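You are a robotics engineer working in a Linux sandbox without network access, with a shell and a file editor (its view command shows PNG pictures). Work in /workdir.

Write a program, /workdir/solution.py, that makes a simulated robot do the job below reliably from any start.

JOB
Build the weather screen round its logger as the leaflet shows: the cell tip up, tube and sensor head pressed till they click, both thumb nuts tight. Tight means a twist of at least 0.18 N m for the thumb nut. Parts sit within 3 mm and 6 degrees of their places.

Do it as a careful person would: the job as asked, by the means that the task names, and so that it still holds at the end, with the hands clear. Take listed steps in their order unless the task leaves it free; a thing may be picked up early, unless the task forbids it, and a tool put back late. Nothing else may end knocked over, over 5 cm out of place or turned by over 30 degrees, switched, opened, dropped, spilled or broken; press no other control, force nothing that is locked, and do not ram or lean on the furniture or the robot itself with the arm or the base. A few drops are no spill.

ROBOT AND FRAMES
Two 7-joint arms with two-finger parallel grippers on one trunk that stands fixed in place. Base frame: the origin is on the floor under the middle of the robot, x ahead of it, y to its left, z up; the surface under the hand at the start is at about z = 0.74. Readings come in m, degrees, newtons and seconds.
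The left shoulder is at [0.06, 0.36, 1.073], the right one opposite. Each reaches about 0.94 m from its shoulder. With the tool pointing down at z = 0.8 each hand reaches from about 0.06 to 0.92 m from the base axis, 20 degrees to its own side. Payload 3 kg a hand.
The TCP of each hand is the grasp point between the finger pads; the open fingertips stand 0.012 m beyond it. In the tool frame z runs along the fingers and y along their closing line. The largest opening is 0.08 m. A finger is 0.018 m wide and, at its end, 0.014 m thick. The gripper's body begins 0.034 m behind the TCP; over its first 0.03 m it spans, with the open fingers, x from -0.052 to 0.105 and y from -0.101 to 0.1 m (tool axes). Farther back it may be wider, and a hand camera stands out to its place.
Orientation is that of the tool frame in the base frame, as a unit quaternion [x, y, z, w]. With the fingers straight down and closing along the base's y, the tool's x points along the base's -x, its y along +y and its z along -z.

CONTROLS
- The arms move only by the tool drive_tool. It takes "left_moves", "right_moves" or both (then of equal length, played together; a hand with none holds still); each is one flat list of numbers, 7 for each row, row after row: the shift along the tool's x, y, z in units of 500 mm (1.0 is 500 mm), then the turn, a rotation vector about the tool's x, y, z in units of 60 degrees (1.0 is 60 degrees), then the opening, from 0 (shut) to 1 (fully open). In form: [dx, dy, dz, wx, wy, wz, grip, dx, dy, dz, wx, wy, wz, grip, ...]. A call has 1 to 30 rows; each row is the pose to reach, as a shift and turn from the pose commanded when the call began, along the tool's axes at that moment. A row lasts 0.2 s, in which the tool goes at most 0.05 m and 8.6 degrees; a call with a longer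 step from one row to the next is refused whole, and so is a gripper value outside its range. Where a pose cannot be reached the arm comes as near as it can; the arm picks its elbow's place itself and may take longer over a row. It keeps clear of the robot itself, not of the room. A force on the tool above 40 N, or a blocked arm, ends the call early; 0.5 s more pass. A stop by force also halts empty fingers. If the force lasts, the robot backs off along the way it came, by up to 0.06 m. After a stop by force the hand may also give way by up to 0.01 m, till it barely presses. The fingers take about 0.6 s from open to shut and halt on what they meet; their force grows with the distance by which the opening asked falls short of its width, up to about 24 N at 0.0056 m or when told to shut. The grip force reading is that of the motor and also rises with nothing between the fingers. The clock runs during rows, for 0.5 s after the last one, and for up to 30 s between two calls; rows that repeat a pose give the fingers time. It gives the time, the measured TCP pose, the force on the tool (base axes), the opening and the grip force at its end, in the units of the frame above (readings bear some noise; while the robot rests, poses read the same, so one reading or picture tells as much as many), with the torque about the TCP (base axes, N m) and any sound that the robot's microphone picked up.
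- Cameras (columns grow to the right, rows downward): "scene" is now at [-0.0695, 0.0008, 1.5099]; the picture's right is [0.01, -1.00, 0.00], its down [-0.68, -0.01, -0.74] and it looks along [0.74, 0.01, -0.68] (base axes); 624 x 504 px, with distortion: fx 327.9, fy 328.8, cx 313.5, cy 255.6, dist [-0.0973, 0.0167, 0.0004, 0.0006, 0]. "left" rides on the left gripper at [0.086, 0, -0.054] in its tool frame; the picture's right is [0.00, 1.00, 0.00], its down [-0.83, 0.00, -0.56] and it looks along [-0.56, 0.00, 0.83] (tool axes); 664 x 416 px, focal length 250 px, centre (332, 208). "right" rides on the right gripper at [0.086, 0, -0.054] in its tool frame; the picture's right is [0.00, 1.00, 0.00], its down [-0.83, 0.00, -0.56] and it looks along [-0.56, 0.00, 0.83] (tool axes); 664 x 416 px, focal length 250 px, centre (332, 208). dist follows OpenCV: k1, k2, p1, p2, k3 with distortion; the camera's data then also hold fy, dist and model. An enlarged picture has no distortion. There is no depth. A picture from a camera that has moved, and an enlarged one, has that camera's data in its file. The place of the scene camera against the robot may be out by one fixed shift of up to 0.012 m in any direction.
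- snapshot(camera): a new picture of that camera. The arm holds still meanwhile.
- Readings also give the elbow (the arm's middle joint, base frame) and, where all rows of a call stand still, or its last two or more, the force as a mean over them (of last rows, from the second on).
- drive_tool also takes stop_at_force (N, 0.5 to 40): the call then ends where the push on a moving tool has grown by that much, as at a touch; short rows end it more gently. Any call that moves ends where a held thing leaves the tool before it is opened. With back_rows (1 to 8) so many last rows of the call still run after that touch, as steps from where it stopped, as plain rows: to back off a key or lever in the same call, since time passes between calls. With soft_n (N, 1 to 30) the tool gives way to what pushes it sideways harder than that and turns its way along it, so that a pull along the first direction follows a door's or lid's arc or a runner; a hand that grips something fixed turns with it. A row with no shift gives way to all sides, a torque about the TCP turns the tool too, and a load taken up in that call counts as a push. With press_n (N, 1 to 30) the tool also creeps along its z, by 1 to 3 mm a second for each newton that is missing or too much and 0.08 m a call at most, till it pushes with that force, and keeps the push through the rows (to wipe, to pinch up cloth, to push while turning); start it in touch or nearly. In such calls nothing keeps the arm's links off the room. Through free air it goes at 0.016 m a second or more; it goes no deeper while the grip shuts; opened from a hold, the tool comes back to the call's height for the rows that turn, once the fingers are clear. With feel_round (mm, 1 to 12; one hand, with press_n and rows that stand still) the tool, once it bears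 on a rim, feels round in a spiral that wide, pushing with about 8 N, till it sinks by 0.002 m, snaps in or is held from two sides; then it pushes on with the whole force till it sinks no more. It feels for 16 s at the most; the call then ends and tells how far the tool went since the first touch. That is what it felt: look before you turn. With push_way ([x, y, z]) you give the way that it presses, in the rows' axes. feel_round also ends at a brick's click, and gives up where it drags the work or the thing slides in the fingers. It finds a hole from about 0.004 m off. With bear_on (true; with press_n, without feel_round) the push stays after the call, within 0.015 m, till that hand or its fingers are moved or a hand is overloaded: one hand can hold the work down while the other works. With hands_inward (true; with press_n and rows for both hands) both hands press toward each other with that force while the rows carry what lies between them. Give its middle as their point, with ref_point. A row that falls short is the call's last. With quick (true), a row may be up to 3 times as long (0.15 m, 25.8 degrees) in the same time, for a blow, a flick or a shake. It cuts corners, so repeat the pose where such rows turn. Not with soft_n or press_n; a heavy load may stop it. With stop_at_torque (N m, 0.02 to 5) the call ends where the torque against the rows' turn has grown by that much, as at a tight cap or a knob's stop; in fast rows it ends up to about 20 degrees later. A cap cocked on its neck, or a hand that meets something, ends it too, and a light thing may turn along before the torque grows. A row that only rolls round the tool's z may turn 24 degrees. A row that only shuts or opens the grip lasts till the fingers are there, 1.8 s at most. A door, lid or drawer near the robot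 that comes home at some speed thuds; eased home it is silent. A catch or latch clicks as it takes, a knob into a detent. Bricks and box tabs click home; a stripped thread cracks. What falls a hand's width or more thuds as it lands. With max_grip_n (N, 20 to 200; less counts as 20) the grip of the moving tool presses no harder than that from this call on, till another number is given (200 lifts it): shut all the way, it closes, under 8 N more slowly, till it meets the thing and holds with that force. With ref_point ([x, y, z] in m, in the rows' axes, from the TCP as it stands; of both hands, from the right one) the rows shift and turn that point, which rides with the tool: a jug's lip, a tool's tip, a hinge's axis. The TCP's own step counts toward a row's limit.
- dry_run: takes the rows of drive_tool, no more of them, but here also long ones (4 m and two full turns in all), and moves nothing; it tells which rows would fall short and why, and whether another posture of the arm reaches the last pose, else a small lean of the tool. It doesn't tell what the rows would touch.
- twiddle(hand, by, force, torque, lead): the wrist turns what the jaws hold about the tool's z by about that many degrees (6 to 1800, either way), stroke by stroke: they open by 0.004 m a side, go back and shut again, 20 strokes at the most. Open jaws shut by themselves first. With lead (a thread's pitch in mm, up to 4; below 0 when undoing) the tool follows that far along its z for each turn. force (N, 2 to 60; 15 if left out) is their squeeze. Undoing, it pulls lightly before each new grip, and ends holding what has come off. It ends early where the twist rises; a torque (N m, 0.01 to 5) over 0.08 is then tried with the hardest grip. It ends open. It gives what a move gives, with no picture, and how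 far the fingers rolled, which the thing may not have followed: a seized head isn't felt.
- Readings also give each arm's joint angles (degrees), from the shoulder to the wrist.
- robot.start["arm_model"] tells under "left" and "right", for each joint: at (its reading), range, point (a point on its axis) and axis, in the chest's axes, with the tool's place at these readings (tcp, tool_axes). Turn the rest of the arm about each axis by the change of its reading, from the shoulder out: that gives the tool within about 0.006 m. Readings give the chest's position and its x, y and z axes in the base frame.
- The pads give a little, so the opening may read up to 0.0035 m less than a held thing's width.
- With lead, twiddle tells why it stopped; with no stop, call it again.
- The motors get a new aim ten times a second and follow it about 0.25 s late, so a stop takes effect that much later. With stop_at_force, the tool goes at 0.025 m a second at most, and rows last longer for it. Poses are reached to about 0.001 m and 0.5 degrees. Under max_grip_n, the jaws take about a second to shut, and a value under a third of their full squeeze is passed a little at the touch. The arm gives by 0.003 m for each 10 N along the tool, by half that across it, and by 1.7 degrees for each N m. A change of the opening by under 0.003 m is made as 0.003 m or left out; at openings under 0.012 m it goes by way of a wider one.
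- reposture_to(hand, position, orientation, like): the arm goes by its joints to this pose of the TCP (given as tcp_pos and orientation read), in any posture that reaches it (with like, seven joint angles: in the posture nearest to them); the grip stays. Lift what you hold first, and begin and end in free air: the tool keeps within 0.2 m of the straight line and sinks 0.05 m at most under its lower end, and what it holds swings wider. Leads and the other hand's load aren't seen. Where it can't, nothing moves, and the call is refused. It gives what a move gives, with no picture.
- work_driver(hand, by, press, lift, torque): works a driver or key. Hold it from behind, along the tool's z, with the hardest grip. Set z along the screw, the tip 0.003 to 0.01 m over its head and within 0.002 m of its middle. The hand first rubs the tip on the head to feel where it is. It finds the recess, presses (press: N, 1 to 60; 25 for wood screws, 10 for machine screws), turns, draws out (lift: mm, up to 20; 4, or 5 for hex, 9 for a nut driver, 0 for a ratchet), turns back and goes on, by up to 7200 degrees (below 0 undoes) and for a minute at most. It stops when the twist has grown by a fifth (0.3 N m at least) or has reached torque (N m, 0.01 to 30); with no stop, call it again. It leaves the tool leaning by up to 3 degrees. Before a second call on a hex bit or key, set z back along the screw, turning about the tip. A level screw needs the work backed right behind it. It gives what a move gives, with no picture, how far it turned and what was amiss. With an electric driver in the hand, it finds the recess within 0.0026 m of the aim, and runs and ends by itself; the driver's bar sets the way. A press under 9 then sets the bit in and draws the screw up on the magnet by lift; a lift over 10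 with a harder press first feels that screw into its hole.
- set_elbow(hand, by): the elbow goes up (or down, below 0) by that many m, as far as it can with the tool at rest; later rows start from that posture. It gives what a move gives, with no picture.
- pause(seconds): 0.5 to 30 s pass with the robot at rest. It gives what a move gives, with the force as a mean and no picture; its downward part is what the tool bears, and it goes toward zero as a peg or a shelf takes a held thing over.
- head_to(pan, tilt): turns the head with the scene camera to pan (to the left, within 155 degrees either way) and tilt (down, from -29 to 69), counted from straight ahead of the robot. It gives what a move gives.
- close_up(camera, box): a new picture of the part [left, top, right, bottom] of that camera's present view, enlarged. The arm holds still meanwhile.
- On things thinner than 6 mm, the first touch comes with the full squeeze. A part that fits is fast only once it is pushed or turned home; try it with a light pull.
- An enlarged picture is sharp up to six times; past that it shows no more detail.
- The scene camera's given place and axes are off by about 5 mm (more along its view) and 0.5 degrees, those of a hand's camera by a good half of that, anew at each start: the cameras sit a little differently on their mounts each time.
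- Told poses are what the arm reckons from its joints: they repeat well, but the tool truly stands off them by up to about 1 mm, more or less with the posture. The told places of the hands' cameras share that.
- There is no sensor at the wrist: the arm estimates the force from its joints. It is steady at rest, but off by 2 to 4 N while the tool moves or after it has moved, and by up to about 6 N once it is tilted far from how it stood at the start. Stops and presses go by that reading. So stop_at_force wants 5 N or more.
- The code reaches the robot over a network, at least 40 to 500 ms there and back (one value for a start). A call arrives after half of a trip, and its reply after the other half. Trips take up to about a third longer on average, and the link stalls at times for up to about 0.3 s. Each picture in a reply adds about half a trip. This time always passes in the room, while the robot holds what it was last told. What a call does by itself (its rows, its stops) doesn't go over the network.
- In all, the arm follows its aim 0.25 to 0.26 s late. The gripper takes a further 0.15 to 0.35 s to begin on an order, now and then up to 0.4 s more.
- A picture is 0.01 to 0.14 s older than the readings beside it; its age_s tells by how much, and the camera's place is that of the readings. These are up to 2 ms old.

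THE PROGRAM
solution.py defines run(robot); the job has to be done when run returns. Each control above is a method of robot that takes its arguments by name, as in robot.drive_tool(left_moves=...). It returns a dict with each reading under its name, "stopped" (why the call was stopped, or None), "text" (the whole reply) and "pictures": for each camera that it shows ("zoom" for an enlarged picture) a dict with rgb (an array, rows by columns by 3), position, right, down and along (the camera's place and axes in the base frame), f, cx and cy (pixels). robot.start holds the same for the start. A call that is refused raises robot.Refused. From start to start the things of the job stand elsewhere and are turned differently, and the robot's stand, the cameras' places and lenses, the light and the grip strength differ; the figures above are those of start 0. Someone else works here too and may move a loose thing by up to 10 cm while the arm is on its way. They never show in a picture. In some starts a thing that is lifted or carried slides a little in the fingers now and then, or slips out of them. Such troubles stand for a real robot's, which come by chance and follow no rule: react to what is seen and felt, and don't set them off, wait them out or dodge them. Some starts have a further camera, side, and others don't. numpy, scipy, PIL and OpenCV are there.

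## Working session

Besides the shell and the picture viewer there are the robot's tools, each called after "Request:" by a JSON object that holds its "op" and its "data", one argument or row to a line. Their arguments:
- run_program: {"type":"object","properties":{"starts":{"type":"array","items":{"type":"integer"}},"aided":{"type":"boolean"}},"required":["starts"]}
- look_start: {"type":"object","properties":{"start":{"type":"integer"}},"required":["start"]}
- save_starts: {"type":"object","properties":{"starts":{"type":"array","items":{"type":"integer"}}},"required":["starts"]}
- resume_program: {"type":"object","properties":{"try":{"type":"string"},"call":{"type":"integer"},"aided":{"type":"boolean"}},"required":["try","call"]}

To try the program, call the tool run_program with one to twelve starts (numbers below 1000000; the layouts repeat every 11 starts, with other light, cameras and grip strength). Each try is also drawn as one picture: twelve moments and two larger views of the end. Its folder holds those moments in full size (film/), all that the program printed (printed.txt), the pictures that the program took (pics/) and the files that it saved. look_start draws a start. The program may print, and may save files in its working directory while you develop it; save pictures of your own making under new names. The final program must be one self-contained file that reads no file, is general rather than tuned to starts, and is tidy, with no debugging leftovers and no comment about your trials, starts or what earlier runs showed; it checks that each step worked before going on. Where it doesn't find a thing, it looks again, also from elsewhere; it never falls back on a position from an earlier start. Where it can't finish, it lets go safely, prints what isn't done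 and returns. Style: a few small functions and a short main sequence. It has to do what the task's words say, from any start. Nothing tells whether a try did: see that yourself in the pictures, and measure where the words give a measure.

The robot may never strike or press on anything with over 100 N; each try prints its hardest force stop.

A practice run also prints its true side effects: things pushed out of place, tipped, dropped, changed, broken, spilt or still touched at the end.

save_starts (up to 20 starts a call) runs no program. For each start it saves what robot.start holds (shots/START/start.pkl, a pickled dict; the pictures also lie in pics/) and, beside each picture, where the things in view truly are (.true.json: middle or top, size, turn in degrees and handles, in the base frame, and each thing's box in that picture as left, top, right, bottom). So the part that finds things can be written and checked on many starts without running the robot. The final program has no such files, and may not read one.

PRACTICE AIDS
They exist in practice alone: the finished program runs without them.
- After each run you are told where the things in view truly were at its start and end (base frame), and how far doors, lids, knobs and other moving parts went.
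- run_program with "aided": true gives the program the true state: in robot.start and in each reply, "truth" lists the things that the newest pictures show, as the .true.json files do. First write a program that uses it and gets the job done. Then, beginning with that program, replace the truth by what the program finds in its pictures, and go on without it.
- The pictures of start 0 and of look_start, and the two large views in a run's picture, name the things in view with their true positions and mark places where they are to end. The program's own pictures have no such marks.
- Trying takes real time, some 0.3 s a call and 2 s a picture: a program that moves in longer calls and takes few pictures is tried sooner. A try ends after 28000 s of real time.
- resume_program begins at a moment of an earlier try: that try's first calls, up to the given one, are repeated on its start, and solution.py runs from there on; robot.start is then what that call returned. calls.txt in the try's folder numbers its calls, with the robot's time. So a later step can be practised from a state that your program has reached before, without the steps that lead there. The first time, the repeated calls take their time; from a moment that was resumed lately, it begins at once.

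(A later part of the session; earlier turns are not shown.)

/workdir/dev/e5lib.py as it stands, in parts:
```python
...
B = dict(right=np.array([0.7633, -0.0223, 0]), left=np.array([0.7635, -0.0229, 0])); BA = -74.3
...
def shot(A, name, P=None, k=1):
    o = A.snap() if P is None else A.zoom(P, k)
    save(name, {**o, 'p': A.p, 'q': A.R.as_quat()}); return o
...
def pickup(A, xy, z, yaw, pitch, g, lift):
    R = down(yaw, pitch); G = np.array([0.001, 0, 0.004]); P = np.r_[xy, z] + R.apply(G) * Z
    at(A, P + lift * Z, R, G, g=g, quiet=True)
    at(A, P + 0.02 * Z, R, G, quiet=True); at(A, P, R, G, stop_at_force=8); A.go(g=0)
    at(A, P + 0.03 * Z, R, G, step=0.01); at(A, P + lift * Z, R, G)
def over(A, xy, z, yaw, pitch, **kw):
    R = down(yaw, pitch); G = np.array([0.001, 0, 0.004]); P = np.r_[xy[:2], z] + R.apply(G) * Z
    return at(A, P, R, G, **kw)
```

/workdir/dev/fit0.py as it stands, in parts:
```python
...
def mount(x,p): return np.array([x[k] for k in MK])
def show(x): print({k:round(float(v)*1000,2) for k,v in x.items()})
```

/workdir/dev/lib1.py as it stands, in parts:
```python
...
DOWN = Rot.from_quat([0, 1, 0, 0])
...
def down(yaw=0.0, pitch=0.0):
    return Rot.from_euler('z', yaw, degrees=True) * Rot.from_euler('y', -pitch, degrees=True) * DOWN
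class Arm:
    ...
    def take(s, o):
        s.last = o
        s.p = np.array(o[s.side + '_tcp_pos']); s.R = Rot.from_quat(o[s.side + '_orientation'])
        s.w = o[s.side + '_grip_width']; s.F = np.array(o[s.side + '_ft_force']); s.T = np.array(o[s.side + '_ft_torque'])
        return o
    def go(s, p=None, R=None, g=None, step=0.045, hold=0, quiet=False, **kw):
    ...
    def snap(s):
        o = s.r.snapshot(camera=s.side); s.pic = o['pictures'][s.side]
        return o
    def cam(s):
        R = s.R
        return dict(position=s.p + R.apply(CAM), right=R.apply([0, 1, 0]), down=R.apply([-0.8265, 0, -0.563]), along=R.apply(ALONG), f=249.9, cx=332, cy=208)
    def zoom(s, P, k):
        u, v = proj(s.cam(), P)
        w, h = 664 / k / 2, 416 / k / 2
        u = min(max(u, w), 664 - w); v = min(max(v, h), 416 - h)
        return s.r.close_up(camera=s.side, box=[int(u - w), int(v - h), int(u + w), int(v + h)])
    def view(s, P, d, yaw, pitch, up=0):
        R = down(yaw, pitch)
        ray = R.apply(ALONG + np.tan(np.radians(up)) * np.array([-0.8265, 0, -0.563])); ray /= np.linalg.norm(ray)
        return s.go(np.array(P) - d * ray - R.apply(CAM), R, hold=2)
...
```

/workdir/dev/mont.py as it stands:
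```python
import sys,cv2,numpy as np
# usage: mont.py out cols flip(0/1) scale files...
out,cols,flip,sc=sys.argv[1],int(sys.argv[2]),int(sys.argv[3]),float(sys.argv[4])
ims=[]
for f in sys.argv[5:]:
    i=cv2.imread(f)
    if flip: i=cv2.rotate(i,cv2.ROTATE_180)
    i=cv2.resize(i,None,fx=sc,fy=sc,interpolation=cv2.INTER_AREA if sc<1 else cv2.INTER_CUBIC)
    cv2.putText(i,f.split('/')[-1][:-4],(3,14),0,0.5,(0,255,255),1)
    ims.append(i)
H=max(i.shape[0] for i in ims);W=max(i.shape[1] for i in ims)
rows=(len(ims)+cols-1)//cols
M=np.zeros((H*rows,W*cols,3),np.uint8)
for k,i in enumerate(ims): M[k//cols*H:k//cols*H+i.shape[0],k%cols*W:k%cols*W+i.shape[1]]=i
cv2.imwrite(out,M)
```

```bash
cd /workdir/runs/009_start0; grep '^right t' printed.txt | cut -c1-200 | head -22; tail -3 calls.txt; python3 ../../dev/mont.py ../../m1.png 3 1 1 ../008_start0/tube1.png ../008_start0/tube5.png cell1.png cell3.png head1.png head4.png sp.png roof1.png roof3.png
```

```text
right t 233.2 cmd [ 0.7635 -0.0237  0.9286] err [-0.5  0.1  0.3] [0. 0. 0.] F [ 0.6 -0.2 -0.1] w 0.0275 None []
right t 234.0 cmd [ 0.763  -0.0236  0.9389] err [0.  0.2 0.4] [-0.02 -0.    0.11] F [ 0.6 -1.  -2.2] w 0.0275 None []
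right t 239.5 cmd [ 0.7661 -0.3593  0.7783] err [ 0.   0.9 -0.3] [ 0.21 -0.04  0.15] F [-0.5 -1.3 -0.6] w 0.0316 None []
right t 240.8 cmd [ 0.7661 -0.3584  0.778 ] err [-0.1  0.1  0. ] [0. 0. 0.] F [-0.3 -1.2 -0.6] w 0.0136 None []
right t 242.4 cmd [ 0.7661 -0.3593  0.8083] err [0.1 0.  0.5] [ 0.21 -0.04  0.15] F [-0.2  1.2 -2.2] w 0.0136 None []
right t 243.7 cmd [ 0.7661 -0.3593  0.9283] err [ 0.5 -0.6 -1.1] [-0.27  0.3   0.19] F [-0.1 -0.4 -1.8] w 0.0136 None []
right t 245.9 cmd [ 0.7629 -0.0225  0.925 ] err [1.3 0.2 1.3] [ 0.05 -0.26 -0.38] F [ 1.1 -0.1 -0.1] w 0.0136 None []
right t 246.8 cmd [ 0.7629 -0.0225  0.898 ] err [-0.3  0.6  0.4] [-0.    0.05  0.23] F [ 0.   0.  -2.1] w 0.0136 None []
right t 249.0 cmd [ 0.7629 -0.0225  0.872 ] err [-0.2 -0.2  8.1] [-0.    0.05  0.23] F [-0.7  0.  -1.1] w 0.0136 stopped in row 1 (right hand): the force on the tool changed by as much as was asked; t
right t 250.5 cmd [ 0.7627 -0.0227  0.8801] err [0. 0. 0.] [0. 0. 0.] F [-0.4  0.1 -1.2] w 0.0245 None []
right t 251.4 cmd [ 0.7627 -0.0227  0.9201] err [ 0.6 -0.9 -0.6] [-0.02  0.11  0.  ] F [ 1.  -0.8 -3.9] w 0.0245 None []
right t 257.4 cmd [ 0.7864 -0.418   0.7738] err [-0.3  0.7  0.1] [-0.36 -0.15  0.05] F [ 0.2 -2.   0.6] w 0.0445 None []
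right t 258.7 cmd [ 0.7861 -0.4173  0.7739] err [ 0.  -0.1  0.2] [0. 0. 0.] F [ 0.3 -2.5  0.1] w 0.0258 None []
right t 260.0 cmd [ 0.7864 -0.418   0.8038] err [ 0.3 -1.  -0. ] [0.11 0.55 0.02] F [ 0.3 -0.2 -1.7] w 0.0258 None []
right t 262.0 cmd [ 0.7864 -0.418   0.9338] err [ 0.6  0.2 -1. ] [ 0.11 -0.15  0.02] F [ 0.3 -0.1 -2.6] w 0.0258 None []
right t 264.5 cmd [ 0.7629 -0.0225  0.935 ] err [-0.2 -0.7 -0.4] [ 0.07 -0.28  0.21] F [ 2.2 -2.6 -2.5] w 0.0258 None []
right t 265.4 cmd [ 0.7629 -0.0225  0.908 ] err [-0.5  0.9  0.4] [-0.39  0.1  -0.31] F [ 2.  -1.2  0. ] w 0.0258 None []
right t 267.8 cmd [ 0.7629 -0.0225  0.875 ] err [-0.  -0.2  8.5] [0.08 0.32 0.12] F [ 0.5 -0.2  1.2] w 0.0258 stopped in row 1 (right hand): the force on the tool changed by as much as was asked; the 
right t 270.9 cmd [ 0.7629 -0.0227  0.8825] err [ 0.6  0.3 -2.4] [ 0.32 -0.9   0.03] F [-5.8 -5.7 24.9] w 0.0262 None ['heard: snap']
right t 273.3 cmd [ 0.7635 -0.0224  0.8801] err [-0.2 -0.1  0. ] [-0.09 -0.13 -0.02] F [ 1.1 -0.6 -1.2] w 0.036 None []
right t 274.4 cmd [ 0.7633 -0.0225  0.9201] err [  1.   -0.2 -16.5] [0.02 0.95 0.05] F [ 0.2  0.1 -2.1] w 0.036 None []
right t 286.4 cmd [ 0.7725 -0.0641  0.8729] err [-0.2 -0.9 -1. ] [ 0.2  -0.09  0.14] F [ 0.7 -1.2 -0.8] w 0.0126 None []
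242 323.1 s drive_tool
243 323.3 s snapshot
244 324.2 s drive_tool
```

View /workdir/m1.png

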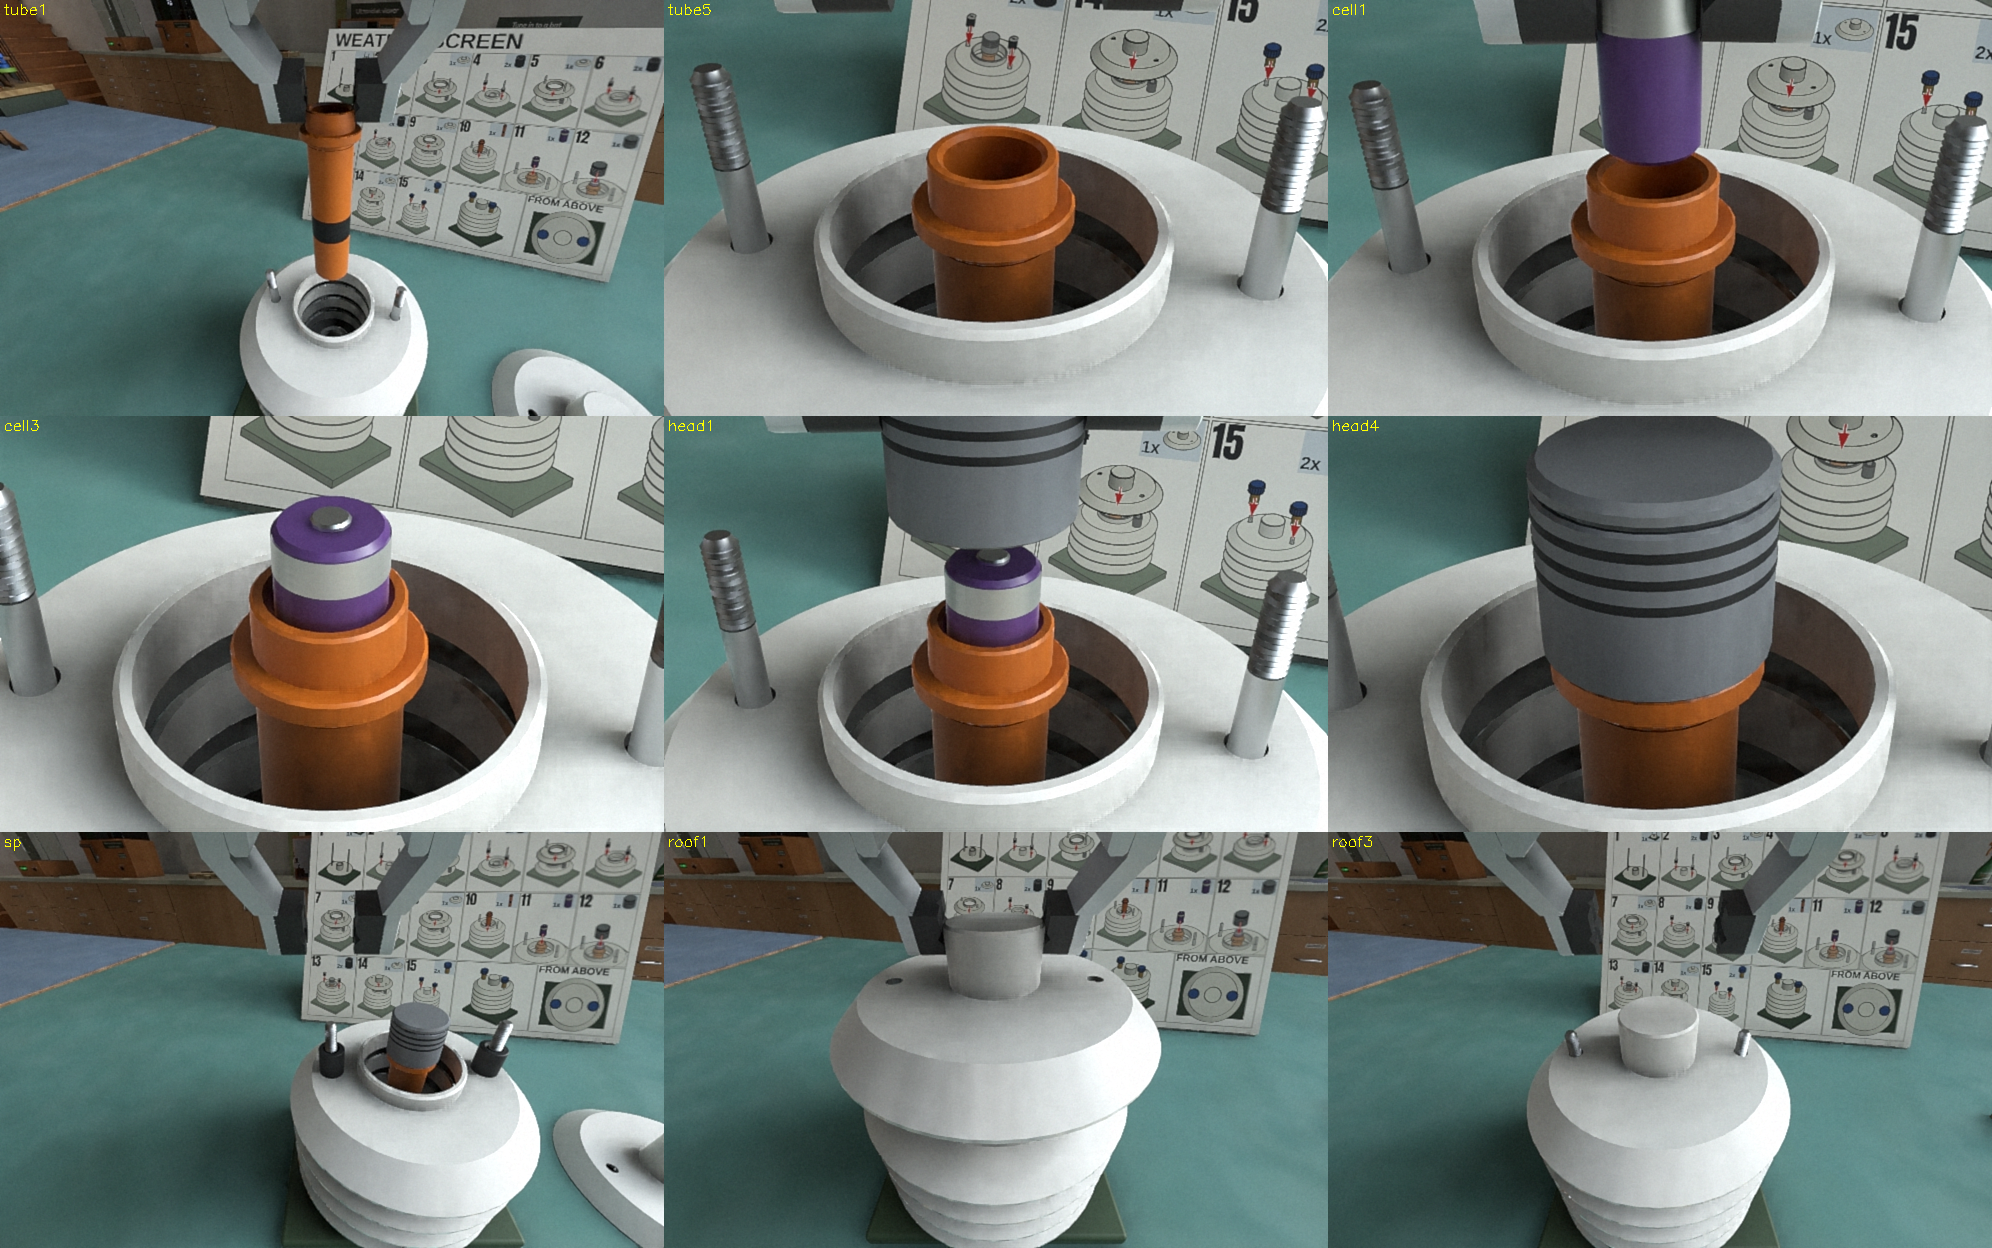

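```bash
cd /workdir && cat > dev/e7.py <<'EOF'
def tw(A, **kw):
    o = A.take(A.r.twiddle(hand=A.side, **kw)); A.g = A.w / 0.08
    extra = [l for l in o['text'].split('\n') if not l.startswith(('t:', 'left_', 'right_', 'chest', 'head pan', 'left joints'))]
    print('twiddle', kw, 't', o['t'], A.p, (A.R * DOWN.inv()).as_rotvec(degrees=True), 'F', A.F, 'T', A.T, 'w', A.w, o['stopped'], extra)
def run(robot):
    L, R = Arm(robot, 'left'), Arm(robot, 'right')
    b = B['right']
    L.view(b + U + 0.88 * Z, 0.33, -60, 42)
    R.go([0.72, -0.3, 0.95], down(0, 0))
    pickup(R, [0.8216, -0.3546], 0.774 + 0.012, 0, 0, 0.5, 0.16)
    over(R, b + U, 0.94, 25, 0); over(R, b + U, 0.917, 25, 0); shot(R, 'nut1', b + U + 0.88 * Z, 3)
    over(R, b + U, 0.895, 25, 0, stop_at_force=6); shot(R, 'nut2', b + U + 0.88 * Z, 3)
    shot(L, 'nut2L', b + U + 0.88 * Z, 5)
    for k in range(8):
        tw(R, by=360, lead=1.5, torque=0.25, force=15)
        shot(L, f'nut3L{k}', b + U + 0.88 * Z, 5)
    R.go(R.p + 0.05 * Z)
    shot(R, 'nut4')
EOF
cat dev/lib1.py dev/e5lib.py dev/e7.py > solution.py
```

```text
(no output)
```

Request:
{"op": "resume_program", "data": {
  "try": "runs/009_start0",
  "call": 244,
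  "aided": true
}}

```text
start 0: the program ran to its end; ended at 547 s after 32 calls; force stops 0; side effects: none; picture: runs/010_start0/film.png
truly, at the start (base frame, m): screen base middle [0.764, -0.023, 0.808], turned -74.0 degrees; louvre ring middle [0.648, 0.175, 0.752], turned -85.0 degrees; louvre ring middle [0.671, 0.38, 0.752], turned -109.0 degrees; louvre ring middle [0.82, 0.162, 0.752], turned -72.0 degrees; louvre ring middle [0.86, 0.354, 0.752], turned -105.0 degrees; screen roof middle [0.806, -0.226, 0.759], turned -79.0 degrees; spacer middle [0.603, -0.176, 0.757], turned -87.0 degrees; spacer middle [0.606, -0.226, 0.757], turned -87.0 degrees; spacer middle [0.61, -0.276, 0.757], turned -87.0 degrees; spacer middle [0.613, -0.326, 0.757], turned -87.0 degrees; spacer middle [0.616, -0.375, 0.757], turned -87.0 degrees; spacer middle [0.653, -0.173, 0.757], turned -87.0 degrees; spacer middle [0.656, -0.223, 0.757], turned -87.0 degrees; spacer middle [0.659, -0.273, 0.757], turned -87.0 degrees; spacer middle [0.662, -0.323, 0.757], turned -87.0 degrees; spacer middle [0.665, -0.372, 0.757], turned -87.0 degrees
truly, at the end (base frame, m): screen base middle [0.764, -0.023, 0.808], turned -74.0 degrees; louvre ring middle [0.764, -0.023, 0.787], turned -74.0 degrees; louvre ring middle [0.764, -0.023, 0.805], turned -74.0 degrees; louvre ring middle [0.764, -0.023, 0.824], turned -74.0 degrees; louvre ring middle [0.764, -0.023, 0.842], turned -74.0 degrees; screen roof middle [0.764, -0.024, 0.868], turned -74.0 degrees; logger cell middle [0.764, -0.023, 0.863], turned -60.0 degrees; logger tube middle [0.764, -0.023, 0.818], turned -61.0 degrees; sensor head middle [0.764, -0.023, 0.869], turned -60.0 degrees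; thumb nut middle [0.776, -0.064, 0.882], turned -76.0 degrees; thumb nut middle [0.877, -0.351, 0.767], turned -85.0 degrees; leaflet middle [1.07, -0.075, 0.873], turned -83.0 degrees; spacer board middle [0.634, -0.274, 0.747], turned -87.0 degrees; logger board middle [0.825, -0.385, 0.753], turned -85.0 degrees
 t 344.0 cmd [ 0.7758 -0.0633  0.895 ] err [-0.6 -0.2 11.6] [-0.06 -0.25 -0.04] F [-2.8 -1.4 -0.6] w 0.0241 stopped in row 1 (right hand): the force on the tool changed by as much as was asked; the commanded pose now lies on the row's line, as far along as the tool got ["stopped in row 1 (right hand): the force on the tool changed by as much as was asked; the commanded pose now lies on the row's line, as far along as the tool got"]
twiddle {'by': 360, 'lead': 1.5, 'torque': 0.25, 'force': 15} t 372.7 [ 0.7749 -0.0639  0.9054] [-0.231  -0.693  24.4854] F [ 0.2 -1.8  0.1] T [ 0.17  0.31 -0.07] w 0.0384 None ['fingers rolled: 360.0', 'strokes: 4']
twiddle {'by': 360, 'lead': 1.5, 'torque': 0.25, 'force': 15} t 401.7 [ 0.7751 -0.0635  0.9046] [-0.9233 -0.9233 24.2365] F [ 0.7 -0.1 -3.4] T [ 0.1   0.4  -0.01] w 0.0384 None ['fingers rolled: 360.0', 'strokes: 4']
twiddle {'by': 360, 'lead': 1.5, 'torque': 0.25, 'force': 15} t 430.6 [ 0.7743 -0.064   0.9036] [-1.3848 -1.2694 23.427 ] F [ 0.6 -0.1 -1. ] T [0.23 0.26 0.01] w 0.0384 None ['fingers rolled: 360.0', 'strokes: 4']
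twiddle {'by': 360, 'lead': 1.5, 'torque': 0.25, 'force': 15} t 460.0 [ 0.7755 -0.0635  0.9027] [-2.306  -1.8448 22.3677] F [ 0.  -3.3 -0.7] T [ 0.41  0.19 -0.15] w 0.0384 None ['fingers rolled: 360.0', 'strokes: 4']
twiddle {'by': 360, 'lead': 1.5, 'torque': 0.25, 'force': 15} t 490.0 [ 0.7746 -0.0637  0.9009] [-2.4222 -1.7301 22.0303] F [ 0.1 -2.  -1.9] T [ 0.29  0.21 -0.01] w 0.0381 None ['fingers rolled: 360.0', 'strokes: 4']
twiddle {'by': 360, 'lead': 1.5, 'torque': 0.25, 'force': 15} t 520.2 [ 0.7753 -0.0639  0.9006] [-2.0749 -1.8444 21.6716] F [ 0.4  0.7 -2.7] T [-0.04  0.32 -0.08] w 0.0381 None ['fingers rolled: 360.0', 'strokes: 4']
twiddle {'by': 360, 'lead': 1.5, 'torque': 0.25, 'force': 15} t 533.2 [ 0.7751 -0.0637  0.9004] [-1.7186 -1.9477  0.6874] F [ 0.  -1.6 -1.1] T [ 0.15  0.15 -0.05] w 0.0381 the twist at the wrist rose to the torque asked for ['fingers rolled: 11.0', 'strokes: 2', 'stopped: the twist at the wrist rose to the torque asked for']
twiddle {'by': 360, 'lead': 1.5, 'torque': 0.25, 'force': 15} t 545.6 [ 0.7751 -0.0637  0.9004] [-1.3749 -1.9478 -0.5729] F [-0.5 -0.9 -1.5] T [ 0.15  0.08 -0.03] w 0.0381 the twist at the wrist rose to the torque asked for ['fingers rolled: 1.0', 'strokes: 2', 'stopped: the twist at the wrist rose to the torque asked for']
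right t 547.0 cmd [ 0.7751 -0.0637  0.9504] err [-0.6 -0.2 -0.1] [0. 0. 0.] F [ 1.4 -1.8 -2.1] w 0.0381 None []
```

```bash
cd /workdir/runs/010_start0; grep '^right t' printed.txt | cut -c1-160 | head -12; cat calls.txt | tail -32 | head -18; python3 - <<'EOF'
import cv2,numpy as np
n=['nut2L']+[f'nut3L{k}' for k in (0,1,3,5,7)]
a=[cv2.rotate(cv2.imread(x+'.png'),cv2.ROTATE_180)[:,180:490] for x in n]
b=[cv2.resize(cv2.rotate(cv2.imread(x+'.png'),cv2.ROTATE_180),(620,388)) for x in ('nut1','nut2','nut4')]
cv2.imwrite('../../m1.png',np.vstack([np.hstack(a),np.hstack(b)]))
EOF
```

```text
right t 329.6 cmd [ 0.72 -0.3   0.95] err [0.8 0.  1.1] [-0.23  0.11  0.11] F [ 0.9 -1.8 -1.1] w 0.0466 None []
right t 335.1 cmd [ 0.8226 -0.3546  0.786 ] err [-0.3 -0.5  0.5] [ 0.   -0.23 -0.46] F [0.4 0.5 1.1] w 0.0405 None []
right t 336.4 cmd [ 0.8223 -0.3551  0.7865] err [-0.2  0.1 -0.1] [0. 0. 0.] F [1.1 0.4 1.6] w 0.0241 None []
right t 337.8 cmd [ 0.8226 -0.3546  0.816 ] err [-0.2 -0.2 -0. ] [0.   0.34 0.11] F [-0.1 -2.1 -0.8] w 0.0241 None []
right t 339.1 cmd [ 0.8226 -0.3546  0.946 ] err [ 0.4  0.  -0. ] [0.   0.23 0.11] F [ 1.7 -0.8 -2.2] w 0.0241 None []
right t 341.3 cmd [ 0.7758 -0.0633  0.94  ] err [-0.8  0.9 -2. ] [-0.22 -0.05  0.07] F [ 0.  -1.3 -2. ] w 0.0241 None []
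right t 342.2 cmd [ 0.7758 -0.0633  0.917 ] err [ 0.4 -0.4  1.7] [-0.06 -0.25 -0.04] F [ 0.3 -1.5  0.3] w 0.0241 None []
right t 344.0 cmd [ 0.7758 -0.0633  0.895 ] err [-0.6 -0.2 11.6] [-0.06 -0.25 -0.04] F [-2.8 -1.4 -0.6] w 0.0241 stopped in row 1 (right hand): the force on the
right t 547.0 cmd [ 0.7751 -0.0637  0.9504] err [-0.6 -0.2 -0.1] [0. 0. 0.] F [ 1.4 -1.8 -2.1] w 0.0381 None []
245 327.5 s drive_tool
246 329.6 s drive_tool
247 331.4 s drive_tool
248 333.7 s drive_tool
249 335.1 s drive_tool
250 336.4 s drive_tool
251 337.8 s drive_tool
252 339.1 s drive_tool
253 341.3 s drive_tool
254 342.2 s drive_tool
255 342.3 s close_up
256 344.0 s drive_tool
257 344.1 s close_up
258 344.5 s close_up
259 372.7 s twiddle
260 372.9 s close_up
261 401.7 s twiddle
262 401.8 s close_up
```

View /workdir/m1.png

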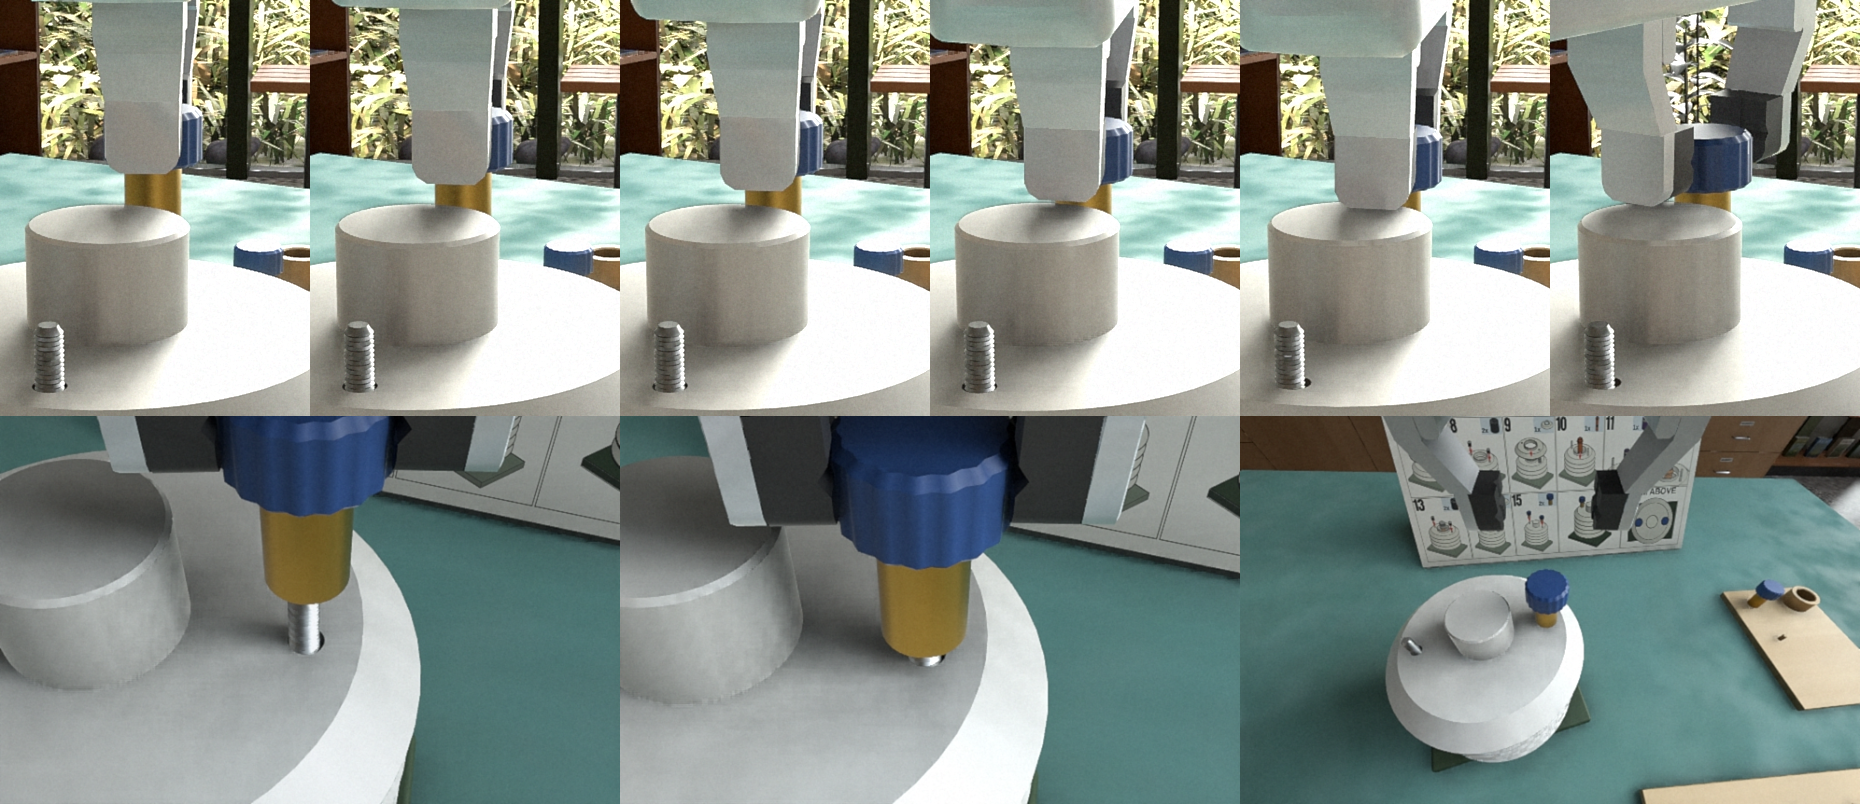

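```bash
cd /workdir/dev && cat > p1_vision.py <<'EOF'
"""Builds the weather screen round its logger.

Every part is a turned solid of known profile. The hand cameras find it by its colour and measure it
by fitting its outline: on the table, in the fingers, and again once it is in place.
Lengths are in metres, profiles in millimetres.
"""
import itertools

import cv2
import numpy as np
from scipy.optimize import least_squares
from scipy.spatial.transform import Rotation as Rot

MM = 0.001
DEG = np.pi / 180
X, Y, Z = np.eye(3)
LEVEL = Rot.identity()


def unit(v):
    return v / np.maximum(np.linalg.norm(v, axis=-1, keepdims=True), 1e-12)


def turn(axis, degrees):
    return Rot.from_rotvec(axis * degrees * DEG)


def span(a, b):
    """Level distance between two points."""
    return float(np.hypot(a[0] - b[0], a[1] - b[1]))


# ---------------------------------------------------------------- the parts

class Solid:
    """A turned solid. The profile (r, z) runs out along the bottom, up the wall and in along the top;
    creases are the numbers of those corners that show as lines also inside the outline."""

    def __init__(self, profile, creases=()):
        self.rz = np.array(profile, float) * MM
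        self.creases = creases
        step = np.roll(self.rz, -1, 0) - self.rz
        self.normals = unit(np.c_[step[:, 1], -step[:, 0]])
        self.radius, self.height = self.rz.max(0)
        self.grid = np.zeros((int(self.height * 1e4) + 4, int(self.radius * 1e4) + 3), np.uint8)
        cv2.fillPoly(self.grid, [np.rint(self.rz * 1e4 + [0, 1]).astype(np.int32)], 1)

    def contains(self, p):
        row = np.clip(p[..., 2] * 1e4 + 1.5, 0, self.grid.shape[0] - 1).astype(int)
        col = np.clip(np.hypot(p[..., 0], p[..., 1]) * 1e4, 0, self.grid.shape[1] - 1).astype(int)
        return self.grid[row, col] > 0

    def edges(self, eye):
        """Rows of (point, tangent, outward normal) on the lines that show from the eye."""
        far, ahead = np.hypot(eye[0], eye[1]), np.arctan2(eye[1], eye[0])
        rows = []
        for k, (r, z) in enumerate(self.rz):
            (r2, z2), pair = self.rz[(k + 1) % len(self.rz)], self.normals[[k - 1, k]]
            if r > 0:
                a = np.linspace(0, 2 * np.pi, int(np.clip(r * 3000, 36, 90)), endpoint=False)
                facing = pair[:, :1] * (far * np.cos(a) - r) + pair[:, 1:] * (eye[2] - z) > 0
                convex = pair[0, 0] * pair[1, 1] > pair[0, 1] * pair[1, 0]
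                a = ahead + a[(facing[0] != facing[1]) & convex | facing.all(0) & (k in self.creases)]
                out, (nr, nz) = np.c_[np.cos(a), np.sin(a), 0 * a], unit(pair.sum(0))
                rows.append(np.stack([out * r + z * Z, np.cross(Z, out), out * nr + nz * Z], 1))
            nr, nz = pair[1]
            count = min(int(np.hypot(r2 - r, z2 - z) / MM), 16)
            cosine = (r - nz / nr * (eye[2] - z)) / max(far, 1e-6) if nr > 0.1 else 2
            if abs(cosine) < 1 and count > 1:
                a = ahead + np.repeat([1, -1], count) * np.arccos(cosine)
                s = np.tile((np.arange(count) + 0.5) / count, 2)[:, None]
                out = np.c_[np.cos(a), np.sin(a), 0 * a]
                along = out * (r2 - r) + (z2 - z) * Z
                rows.append(np.stack([out * r + z * Z + s * along, unit(along), out * nr + nz * Z], 1))
        return np.concatenate(rows)


ROD_X, ROD_TOP, DISC_TOP = 43 * MM, 136.5 * MM, 31 * MM
PLATE_TOP, PLATE_UNDER, STOREY = 14.6 * MM, 12.2 * MM, 18.4 * MM
BOARD = 9 * MM
SKIRT = [(53, 12.2), (65, 0), (67.6, 0), (67.6, 1), (54.2, 14.6)]
ROD = Solid([(0, 0), (3, 0), (3, 104), (1.9, 105.5), (0, 105.5)])
SOLIDS = {
    'base': Solid([(0, 28.3), (56, 28.3), (56, 31), (15, 31), (15, 52.5), (10.7, 52.5), (10.7, 31), (0, 31)]),
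    'ring': Solid([(25.7, 12.2)] + SKIRT + [(28.6, 14.6), (28.6, 23.4), (25.7, 23.4)], creases=(5,)),
    'roof': Solid([(0, 12.2)] + SKIRT + [(19.2, 14.6), (19.2, 38), (0, 38)], creases=(5,)),
    'spacer': Solid([(3.4, 0), (6.5, 0), (7, 0.5), (7, 15.5), (6.5, 16), (3.4, 16)]),
    'tube': Solid([(0, 0), (9, 0), (10, 1), (10, 83), (12.4, 83), (12.4, 87.3), (10, 87.3), (10, 95), (0, 95)]),
    'cell': Solid([(0, 0), (6.5, 0), (7.25, 0.8), (7.25, 23.3), (6.2, 24.3), (0, 24.3)]),
    'head': Solid([(0, 0), (13, 0), (13.4, 0.4), (13.4, 22.2), (12.4, 23.2), (0, 23.2)]),
    'nut': Solid([(0, 0), (7.5, 0), (7.5, 23.4), (12.2, 23.4), (12.8, 24), (12.8, 36), (11.8, 37), (0, 37)]),
}
# What sets a part off from its ground, as weights on log(red, green, blue), and the least such contrast.
INK = {
    'base': ([1, 0, 0], 0.3), 'ring': ([1, 0, 0], 0.15), 'roof': ([1, 0, 0], 0.15),
    'spacer': ([-0.4, -0.6, 0], 0.4), 'head': ([0, -1, 0], 0.1), 'cell': ([0.5, -1, 0.5], 0.12),
    'tube': ([1, -0.5, -0.5], 0.2), 'nut': ([-0.5, -0.5, 1], 0.25),
}


class Thing:
    """A part at a pose: pos is the middle of its bottom, and its x runs through the rods' holes."""

    def __init__(self, kind, pos, rot=LEVEL):
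        self.kind, self.pos, self.rot = kind, np.array(pos, float), rot
        self.solid = SOLIDS[kind]
        self.pieces = [(self.solid, 0 * Z)]
        if kind == 'base':
            self.pieces += [(ROD, side * ROD_X * X + DISC_TOP * Z) for side in (1, -1)]

    @property
    def axis(self):
        return self.rot.apply(Z)

    @property
    def yaw(self):
        along = self.rot.apply(X)
        return np.arctan2(along[1], along[0]) / DEG

    def world(self, local):
        return self.pos + local @ self.rot.as_matrix().T

    def local(self, points):
        return (points - self.pos) @ self.rot.as_matrix()

    def moved(self, step, axes=LEVEL):
        """Shifted by step[:3] and turned about its middle by step[3:], both along the given axes."""
        middle, spin = self.axis * self.solid.height / 2, Rot.from_rotvec(axes.apply(step[3:]))
        return Thing(self.kind, self.pos + axes.apply(step[:3]) + middle - spin.apply(middle), spin * self.rot)

    def contains(self, points):
        local = self.local(points)
        return np.any([solid.contains(local - at) for solid, at in self.pieces], 0)

    def edges(self, eye):
        rows = [solid.edges(self.local(eye) - at) + [at, 0 * Z, 0 * Z] for solid, at in self.pieces]
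        if self.kind in ('ring', 'roof'):
            a = np.linspace(0, 2 * np.pi, 24, endpoint=False)
            out = np.c_[np.cos(a), np.sin(a), 0 * a]
            rows += [np.stack([out * 3.35 * MM + [x, 0, PLATE_TOP], np.cross(Z, out), 0 * out + Z], 1)
                     for x in (ROD_X, -ROD_X)]
        return np.concatenate(rows)


# ---------------------------------------------------------------- seeing

class View:
    """A hand camera's picture; mount is how that camera sits off its told place (shift, turn)."""

    def __init__(self, picture, mount, fingers=()):
        self.picture, self.f = picture, picture['f']
        self.centre = np.array([picture['cx'], picture['cy']]) - 0.5
        self.image = cv2.GaussianBlur(picture['rgb'].astype(np.float32), (0, 0), 0.7)
        self.log = np.log(self.image + 10)
        self.told = Rot.from_matrix(np.array([picture[k] for k in ('right', 'down', 'along')]).T)
        self.remount(mount)
        self.free = np.zeros(self.image.shape[:2], np.float32)
        self.free[3:-3, 3:-3] = 1
        for corners in fingers:
            cv2.fillConvexPoly(self.free, cv2.convexHull(self.project(corners).astype(np.int32)), 0)

    def remount(self, mount):
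        self.eye = self.picture['position'] + self.told.apply(mount[:3])
        self.axes = (self.told * Rot.from_rotvec(mount[3:])).as_matrix()

    def project(self, points):
        q = (points - self.eye) @ self.axes
        return q[..., :2] / np.maximum(q[..., 2:], 0.005) * self.f + self.centre

    def scale(self, point):
        """Pixels to a millimetre at that point."""
        return self.f * MM / max((point - self.eye) @ self.axes[:, 2], 0.02)

    @staticmethod
    def sample(image, uv, border=cv2.BORDER_REPLICATE):
        grid = uv.astype(np.float32).reshape(-1, uv.shape[-2], 2)
        values = cv2.remap(image, grid, None, cv2.INTER_LINEAR, borderMode=border)
        return values.reshape(uv.shape[:-1] + image.shape[2:])

    def shows(self, points):
        return self.sample(self.free, self.project(points), cv2.BORDER_CONSTANT) > 0.99


def outline(view, thing, others=()):
    """The thing's lines that nothing hides: points in its own axes, and their normals in the picture."""
    local, tangent, outward = thing.edges(view.eye).transpose(1, 0, 2)
    start = thing.world(local + 0.4 * MM * outward)
    rays = start[:, None] + unit(view.eye - start)[:, None] * np.arange(1, 140, 1.5)[:, None] * MM
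    near = [t for t in (thing, *others) if span(t.pos, thing.pos) < 0.2]
    keep = view.shows(start) & ~np.any([t.contains(rays).any(1) for t in near], 0)
    along = unit(view.project(thing.world(local + 1e-4 * tangent)) - view.project(thing.world(local)))
    return local[keep], along[keep, ::-1] * [1, -1]


def search(view, thing, steps, coarse, others=(), axes=LEVEL):
    """Of the given steps (shift, turn), the one that lays the thing's outline best on the picture."""
    local, normal = outline(view, thing, others)
    if len(local) < 8:
        return thing
    middle = thing.world(thing.solid.height / 2 * Z)
    spins = Rot.from_rotvec(axes.apply(steps[:, 3:])).as_matrix().transpose(0, 2, 1)
    uv = view.project((thing.world(local) - middle) @ spins + (middle + axes.apply(steps[:, :3]))[:, None])
    width = max(1.0, 0.7 * coarse / MM * view.scale(middle))
    smooth = cv2.GaussianBlur(view.log, (0, 0), width / 2)
    change = view.sample(smooth, uv + width * normal) - view.sample(smooth, uv - width * normal)
    score = np.tanh(np.linalg.norm(change, axis=-1) / 0.5) * view.sample(view.free, uv)
    return thing.moved(steps[score.mean(1).argmax()], axes)


def steps_over(**ranges):
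    """All combinations of shifts (x, y, z, in mm) and turns (rx, ry, rz, in degrees), each (limit, step)."""
    values = []
    for name, size in zip(('x', 'y', 'z', 'rx', 'ry', 'rz'), (MM,) * 3 + (DEG,) * 3):
        limit, step = ranges.get(name, (0, 1))
        values.append(np.arange(-limit, limit + step / 2, step) * size)
    return np.array(list(itertools.product(*values)))


def match(view, thing, reach, others=()):
    """The picture's edges within reach pixels of the outline, and how many points were tried."""
    local, normal = outline(view, thing, others)
    if len(local) < 8:
        return local[:0], normal[:0], normal[:0], 8
    uv, s = view.project(thing.world(local)), np.arange(-reach - 1.5, reach + 1.6, 0.5)
    across = uv[:, None] + s[:, None] * normal[:, None]
    beside = (normal[:, ::-1] * [1, -1])[:, None]
    colour = np.mean([view.sample(view.image, across + k * beside) for k in (-1.5, 0, 1.5)], 0)
    slope, s = np.linalg.norm(colour[:, 4:] - colour[:, :-4], axis=2), s[3:-3]
    before, here, after = slope[:, :-2], slope[:, 1:-1], slope[:, 2:]
    peaks = here * (here >= before) * (here >= after) * (here > 9)
    pick = np.arange(len(uv)), (peaks * np.exp(-(s / reach) ** 2)).argmax(1)
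    bend = np.minimum(before[pick] - 2 * here[pick] + after[pick], -1e-6)
    offset = s[pick[1]] + 0.25 * (before[pick] - after[pick]) / bend
    found = peaks[pick] > 0
    return local[found], normal[found], (uv + offset[:, None] * normal)[found], len(local)


def misfit(view, thing, edges):
    local, normal, seen, _ = edges
    return ((view.project(thing.world(local)) - seen) * normal).sum(1)


def tempered(errors, scale):
    """Errors whose squares grow only slowly beyond scale, so that stray edges count little."""
    return np.sign(errors) * np.sqrt(np.log1p((errors / scale) ** 2))


def refine(view, thing, slack, others=(), axes=LEVEL):
    """Fits the outline; slack is how far (3 in mm, 3 in degrees) the pose may be out along the axes.
    Gives the thing and the share of its outline that lies on edges."""
    slack = np.array(slack) * np.repeat([MM, DEG], 3)
    pixels, x = view.scale(thing.pos), np.zeros(6)
    for reach in (2.0, 1.2, 0.7, 0.4, 0.4):
        reach = max(reach * pixels, 1.0 + 1.5 * reach)
        edges = match(view, thing.moved(x * slack, axes), reach, others)
        if len(edges[0]) < 8:
            return thing, 0.0
        weight = np.sqrt(40 / len(edges[0])) * reach / max(0.4 * pixels, 1.6)

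        def errors(x):
            return np.r_[x, weight * tempered(misfit(view, thing.moved(x * slack, axes), edges), reach / 3)]
        x = least_squares(errors, x, max_nfev=10).x
    thing = thing.moved(x * slack, axes)
    return thing, float((abs(misfit(view, thing, edges)) < max(0.7, 0.2 * pixels)).sum() / edges[3])


def blobs(view, kind, height, middle, size):
    """Places on the level plane at that height, within size of middle, that have the kind's colour."""
    weights, least = INK[kind]
    radius = SOLIDS[kind].radius
    cell = radius / 6
    xs, ys = (np.arange(m - s - 2 * radius, m + s + 2 * radius, cell) for m, s in zip(middle, size))
    plane = np.stack(np.meshgrid(xs, ys, [height], indexing='ij'), -1)[:, :, 0]
    smooth = cv2.GaussianBlur(view.log @ np.float32(weights), (0, 0), max(0.5, view.scale(plane.mean((0, 1))) * cell / MM / 2))
    ink, seen = view.sample(smooth, view.project(plane)), view.shows(plane).astype(np.float32)
    r = np.hypot(*np.mgrid[-10:11, -10:11]) / 6

    def mean(kernel):
        kernel = np.float32(kernel) / kernel.sum()
        cover = cv2.filter2D(seen, -1, kernel)
        return cv2.filter2D(ink * seen, -1, kernel) / np.maximum(cover, 0.01), cover
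    (inner, cover), (outer, _) = mean((r < 0.9) & (r > 0.4 * (radius > 0.03) - 0.01)), mean((r > 1.15) & (r < 1.6))
    contrast = (inner - outer) * (cover > 0.75)
    peaks = (contrast >= cv2.dilate(contrast, np.ones((9, 9)))) & (contrast > least)
    peaks &= (abs(plane[..., :2] - middle[:2]) <= size).all(-1)
    return plane[peaks][np.argsort(-contrast[peaks])]


def with_yaw(view, thing):
    """Turns a ring or roof so that its holes lie on the two dark spots, a base so that its rods show."""
    yaws = np.arange(-180, 0, 1.0)
    line = np.c_[np.cos(yaws * DEG), np.sin(yaws * DEG), 0 * yaws] * ROD_X
    if thing.kind == 'base':
        points = thing.pos + np.stack([line, -line])[:, :, None] + np.arange(34, 134, 4)[:, None] * MM * Z
        side = unit(np.cross(points - view.eye, Z)) * 5.5 * MM
        here, left, right = (view.sample(view.log, view.project(points + k * side)) for k in (0, 1, -1))
        score = np.tanh(np.minimum(*(np.linalg.norm(here - s, axis=-1) for s in (left, right))) / 0.3).mean((0, 2))
    else:
        points = thing.pos + np.stack([line, -line]) + PLATE_TOP * Z
        light = view.sample(view.log[..., 0].copy(), view.project(points))
        dark = np.minimum(np.roll(light, 9, 1), np.roll(light, -9, 1)) - light
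        score = (dark * view.shows(points.reshape(-1, 3)).reshape(2, -1)).sum(0)
        score = score + np.roll(score, 1) + np.roll(score, -1)
    return Thing(thing.kind, thing.pos, turn(Z, yaws[score.argmax()]))


def standing(view, kind, place, others=(), slack=1.0):
    """Measures a part that stands near a place, whose height is known to within slack mm."""
    thing = Thing(kind, place)
    wide = kind in ('base', 'ring', 'roof')
    thing = search(view, thing, steps_over(x=(24, 2), y=(24, 2)) if wide else steps_over(x=(9, 1), y=(9, 1)),
                   (2 if wide else 1) * MM, others)
    if wide:
        thing = with_yaw(view, refine(view, thing, [5, 5, slack, 0, 0, 0], others)[0])
    return refine(view, thing, [5, 5, slack, 0, 0, 5 * wide], others)
EOF
cat > dbg.py <<'EOF'
import pickle, numpy as np, cv2, json, glob, time
np.set_printoptions(precision=1, suppress=True, linewidth=200)
def overlay(view, things, others=(), sc=1):
    im = cv2.resize(view.picture['rgb'][..., ::-1], None, fx=sc, fy=sc, interpolation=cv2.INTER_CUBIC).copy()
    for c in cv2.findContours((view.free < 0.5).astype(np.uint8), cv2.RETR_LIST, cv2.CHAIN_APPROX_SIMPLE)[0]:
        cv2.polylines(im, [(c * sc).astype(np.int32)], True, (255, 128, 0), 1)
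    for t in things:
        local, n = outline(view, t, others)
        for u, v in view.project(t.world(local)):
            cv2.circle(im, (int(((u + .5) * sc - .5) * 16), int(((v + .5) * sc - .5) * 16)), 12, (0, 0, 255), -1, cv2.LINE_AA, 4)
    return cv2.rotate(im, cv2.ROTATE_180)
def label(im, text):
    cv2.rectangle(im, (0, 0), (len(text) * 9, 16), (0, 0, 0), -1); cv2.putText(im, text, (2, 12), 0, 0.45, (0, 255, 255), 1); return im
def sheet(ims, out, cols=3, sc=1):
    H, W = int(416 * sc), int(664 * sc)
    ims = [cv2.resize(i, (W, H), interpolation=cv2.INTER_AREA) for i in ims]
    while len(ims) % cols: ims.append(ims[0] * 0)
    cv2.imwrite(out, np.vstack([np.hstack(ims[i:i + cols]) for i in range(0, len(ims), cols)]))
EOF
cat > survey_data.py <<'EOF'
def run(robot):
    import json
    L, R = Arm(robot, 'left'), Arm(robot, 'right')
    out = []
    def keep(A, o, name):
        out.append(dict(name=name, side=A.side, pic=list(o['pictures'].values())[0], p=A.p, q=A.R.as_quat(), w=A.w, truth=o.get('truth')))
    for A, sg in ((L, 1), (R, -1)):
        A.go([0.68, sg * 0.27, 1.03], down(0, -12), quiet=True); keep(A, A.snap(), 'survey')
    R.go([0.80, -0.36, 0.90], down(0, 10), quiet=True); keep(R, R.snap(), 'tray'); keep(R, R.zoom([0.83, -0.39, 0.77], 2), 'trayz')
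    pickle.dump(out, open('data.pkl', 'wb'))
EOF
cat lib1.py survey_data.py > ../solution.py
```

```text
(no output)
```

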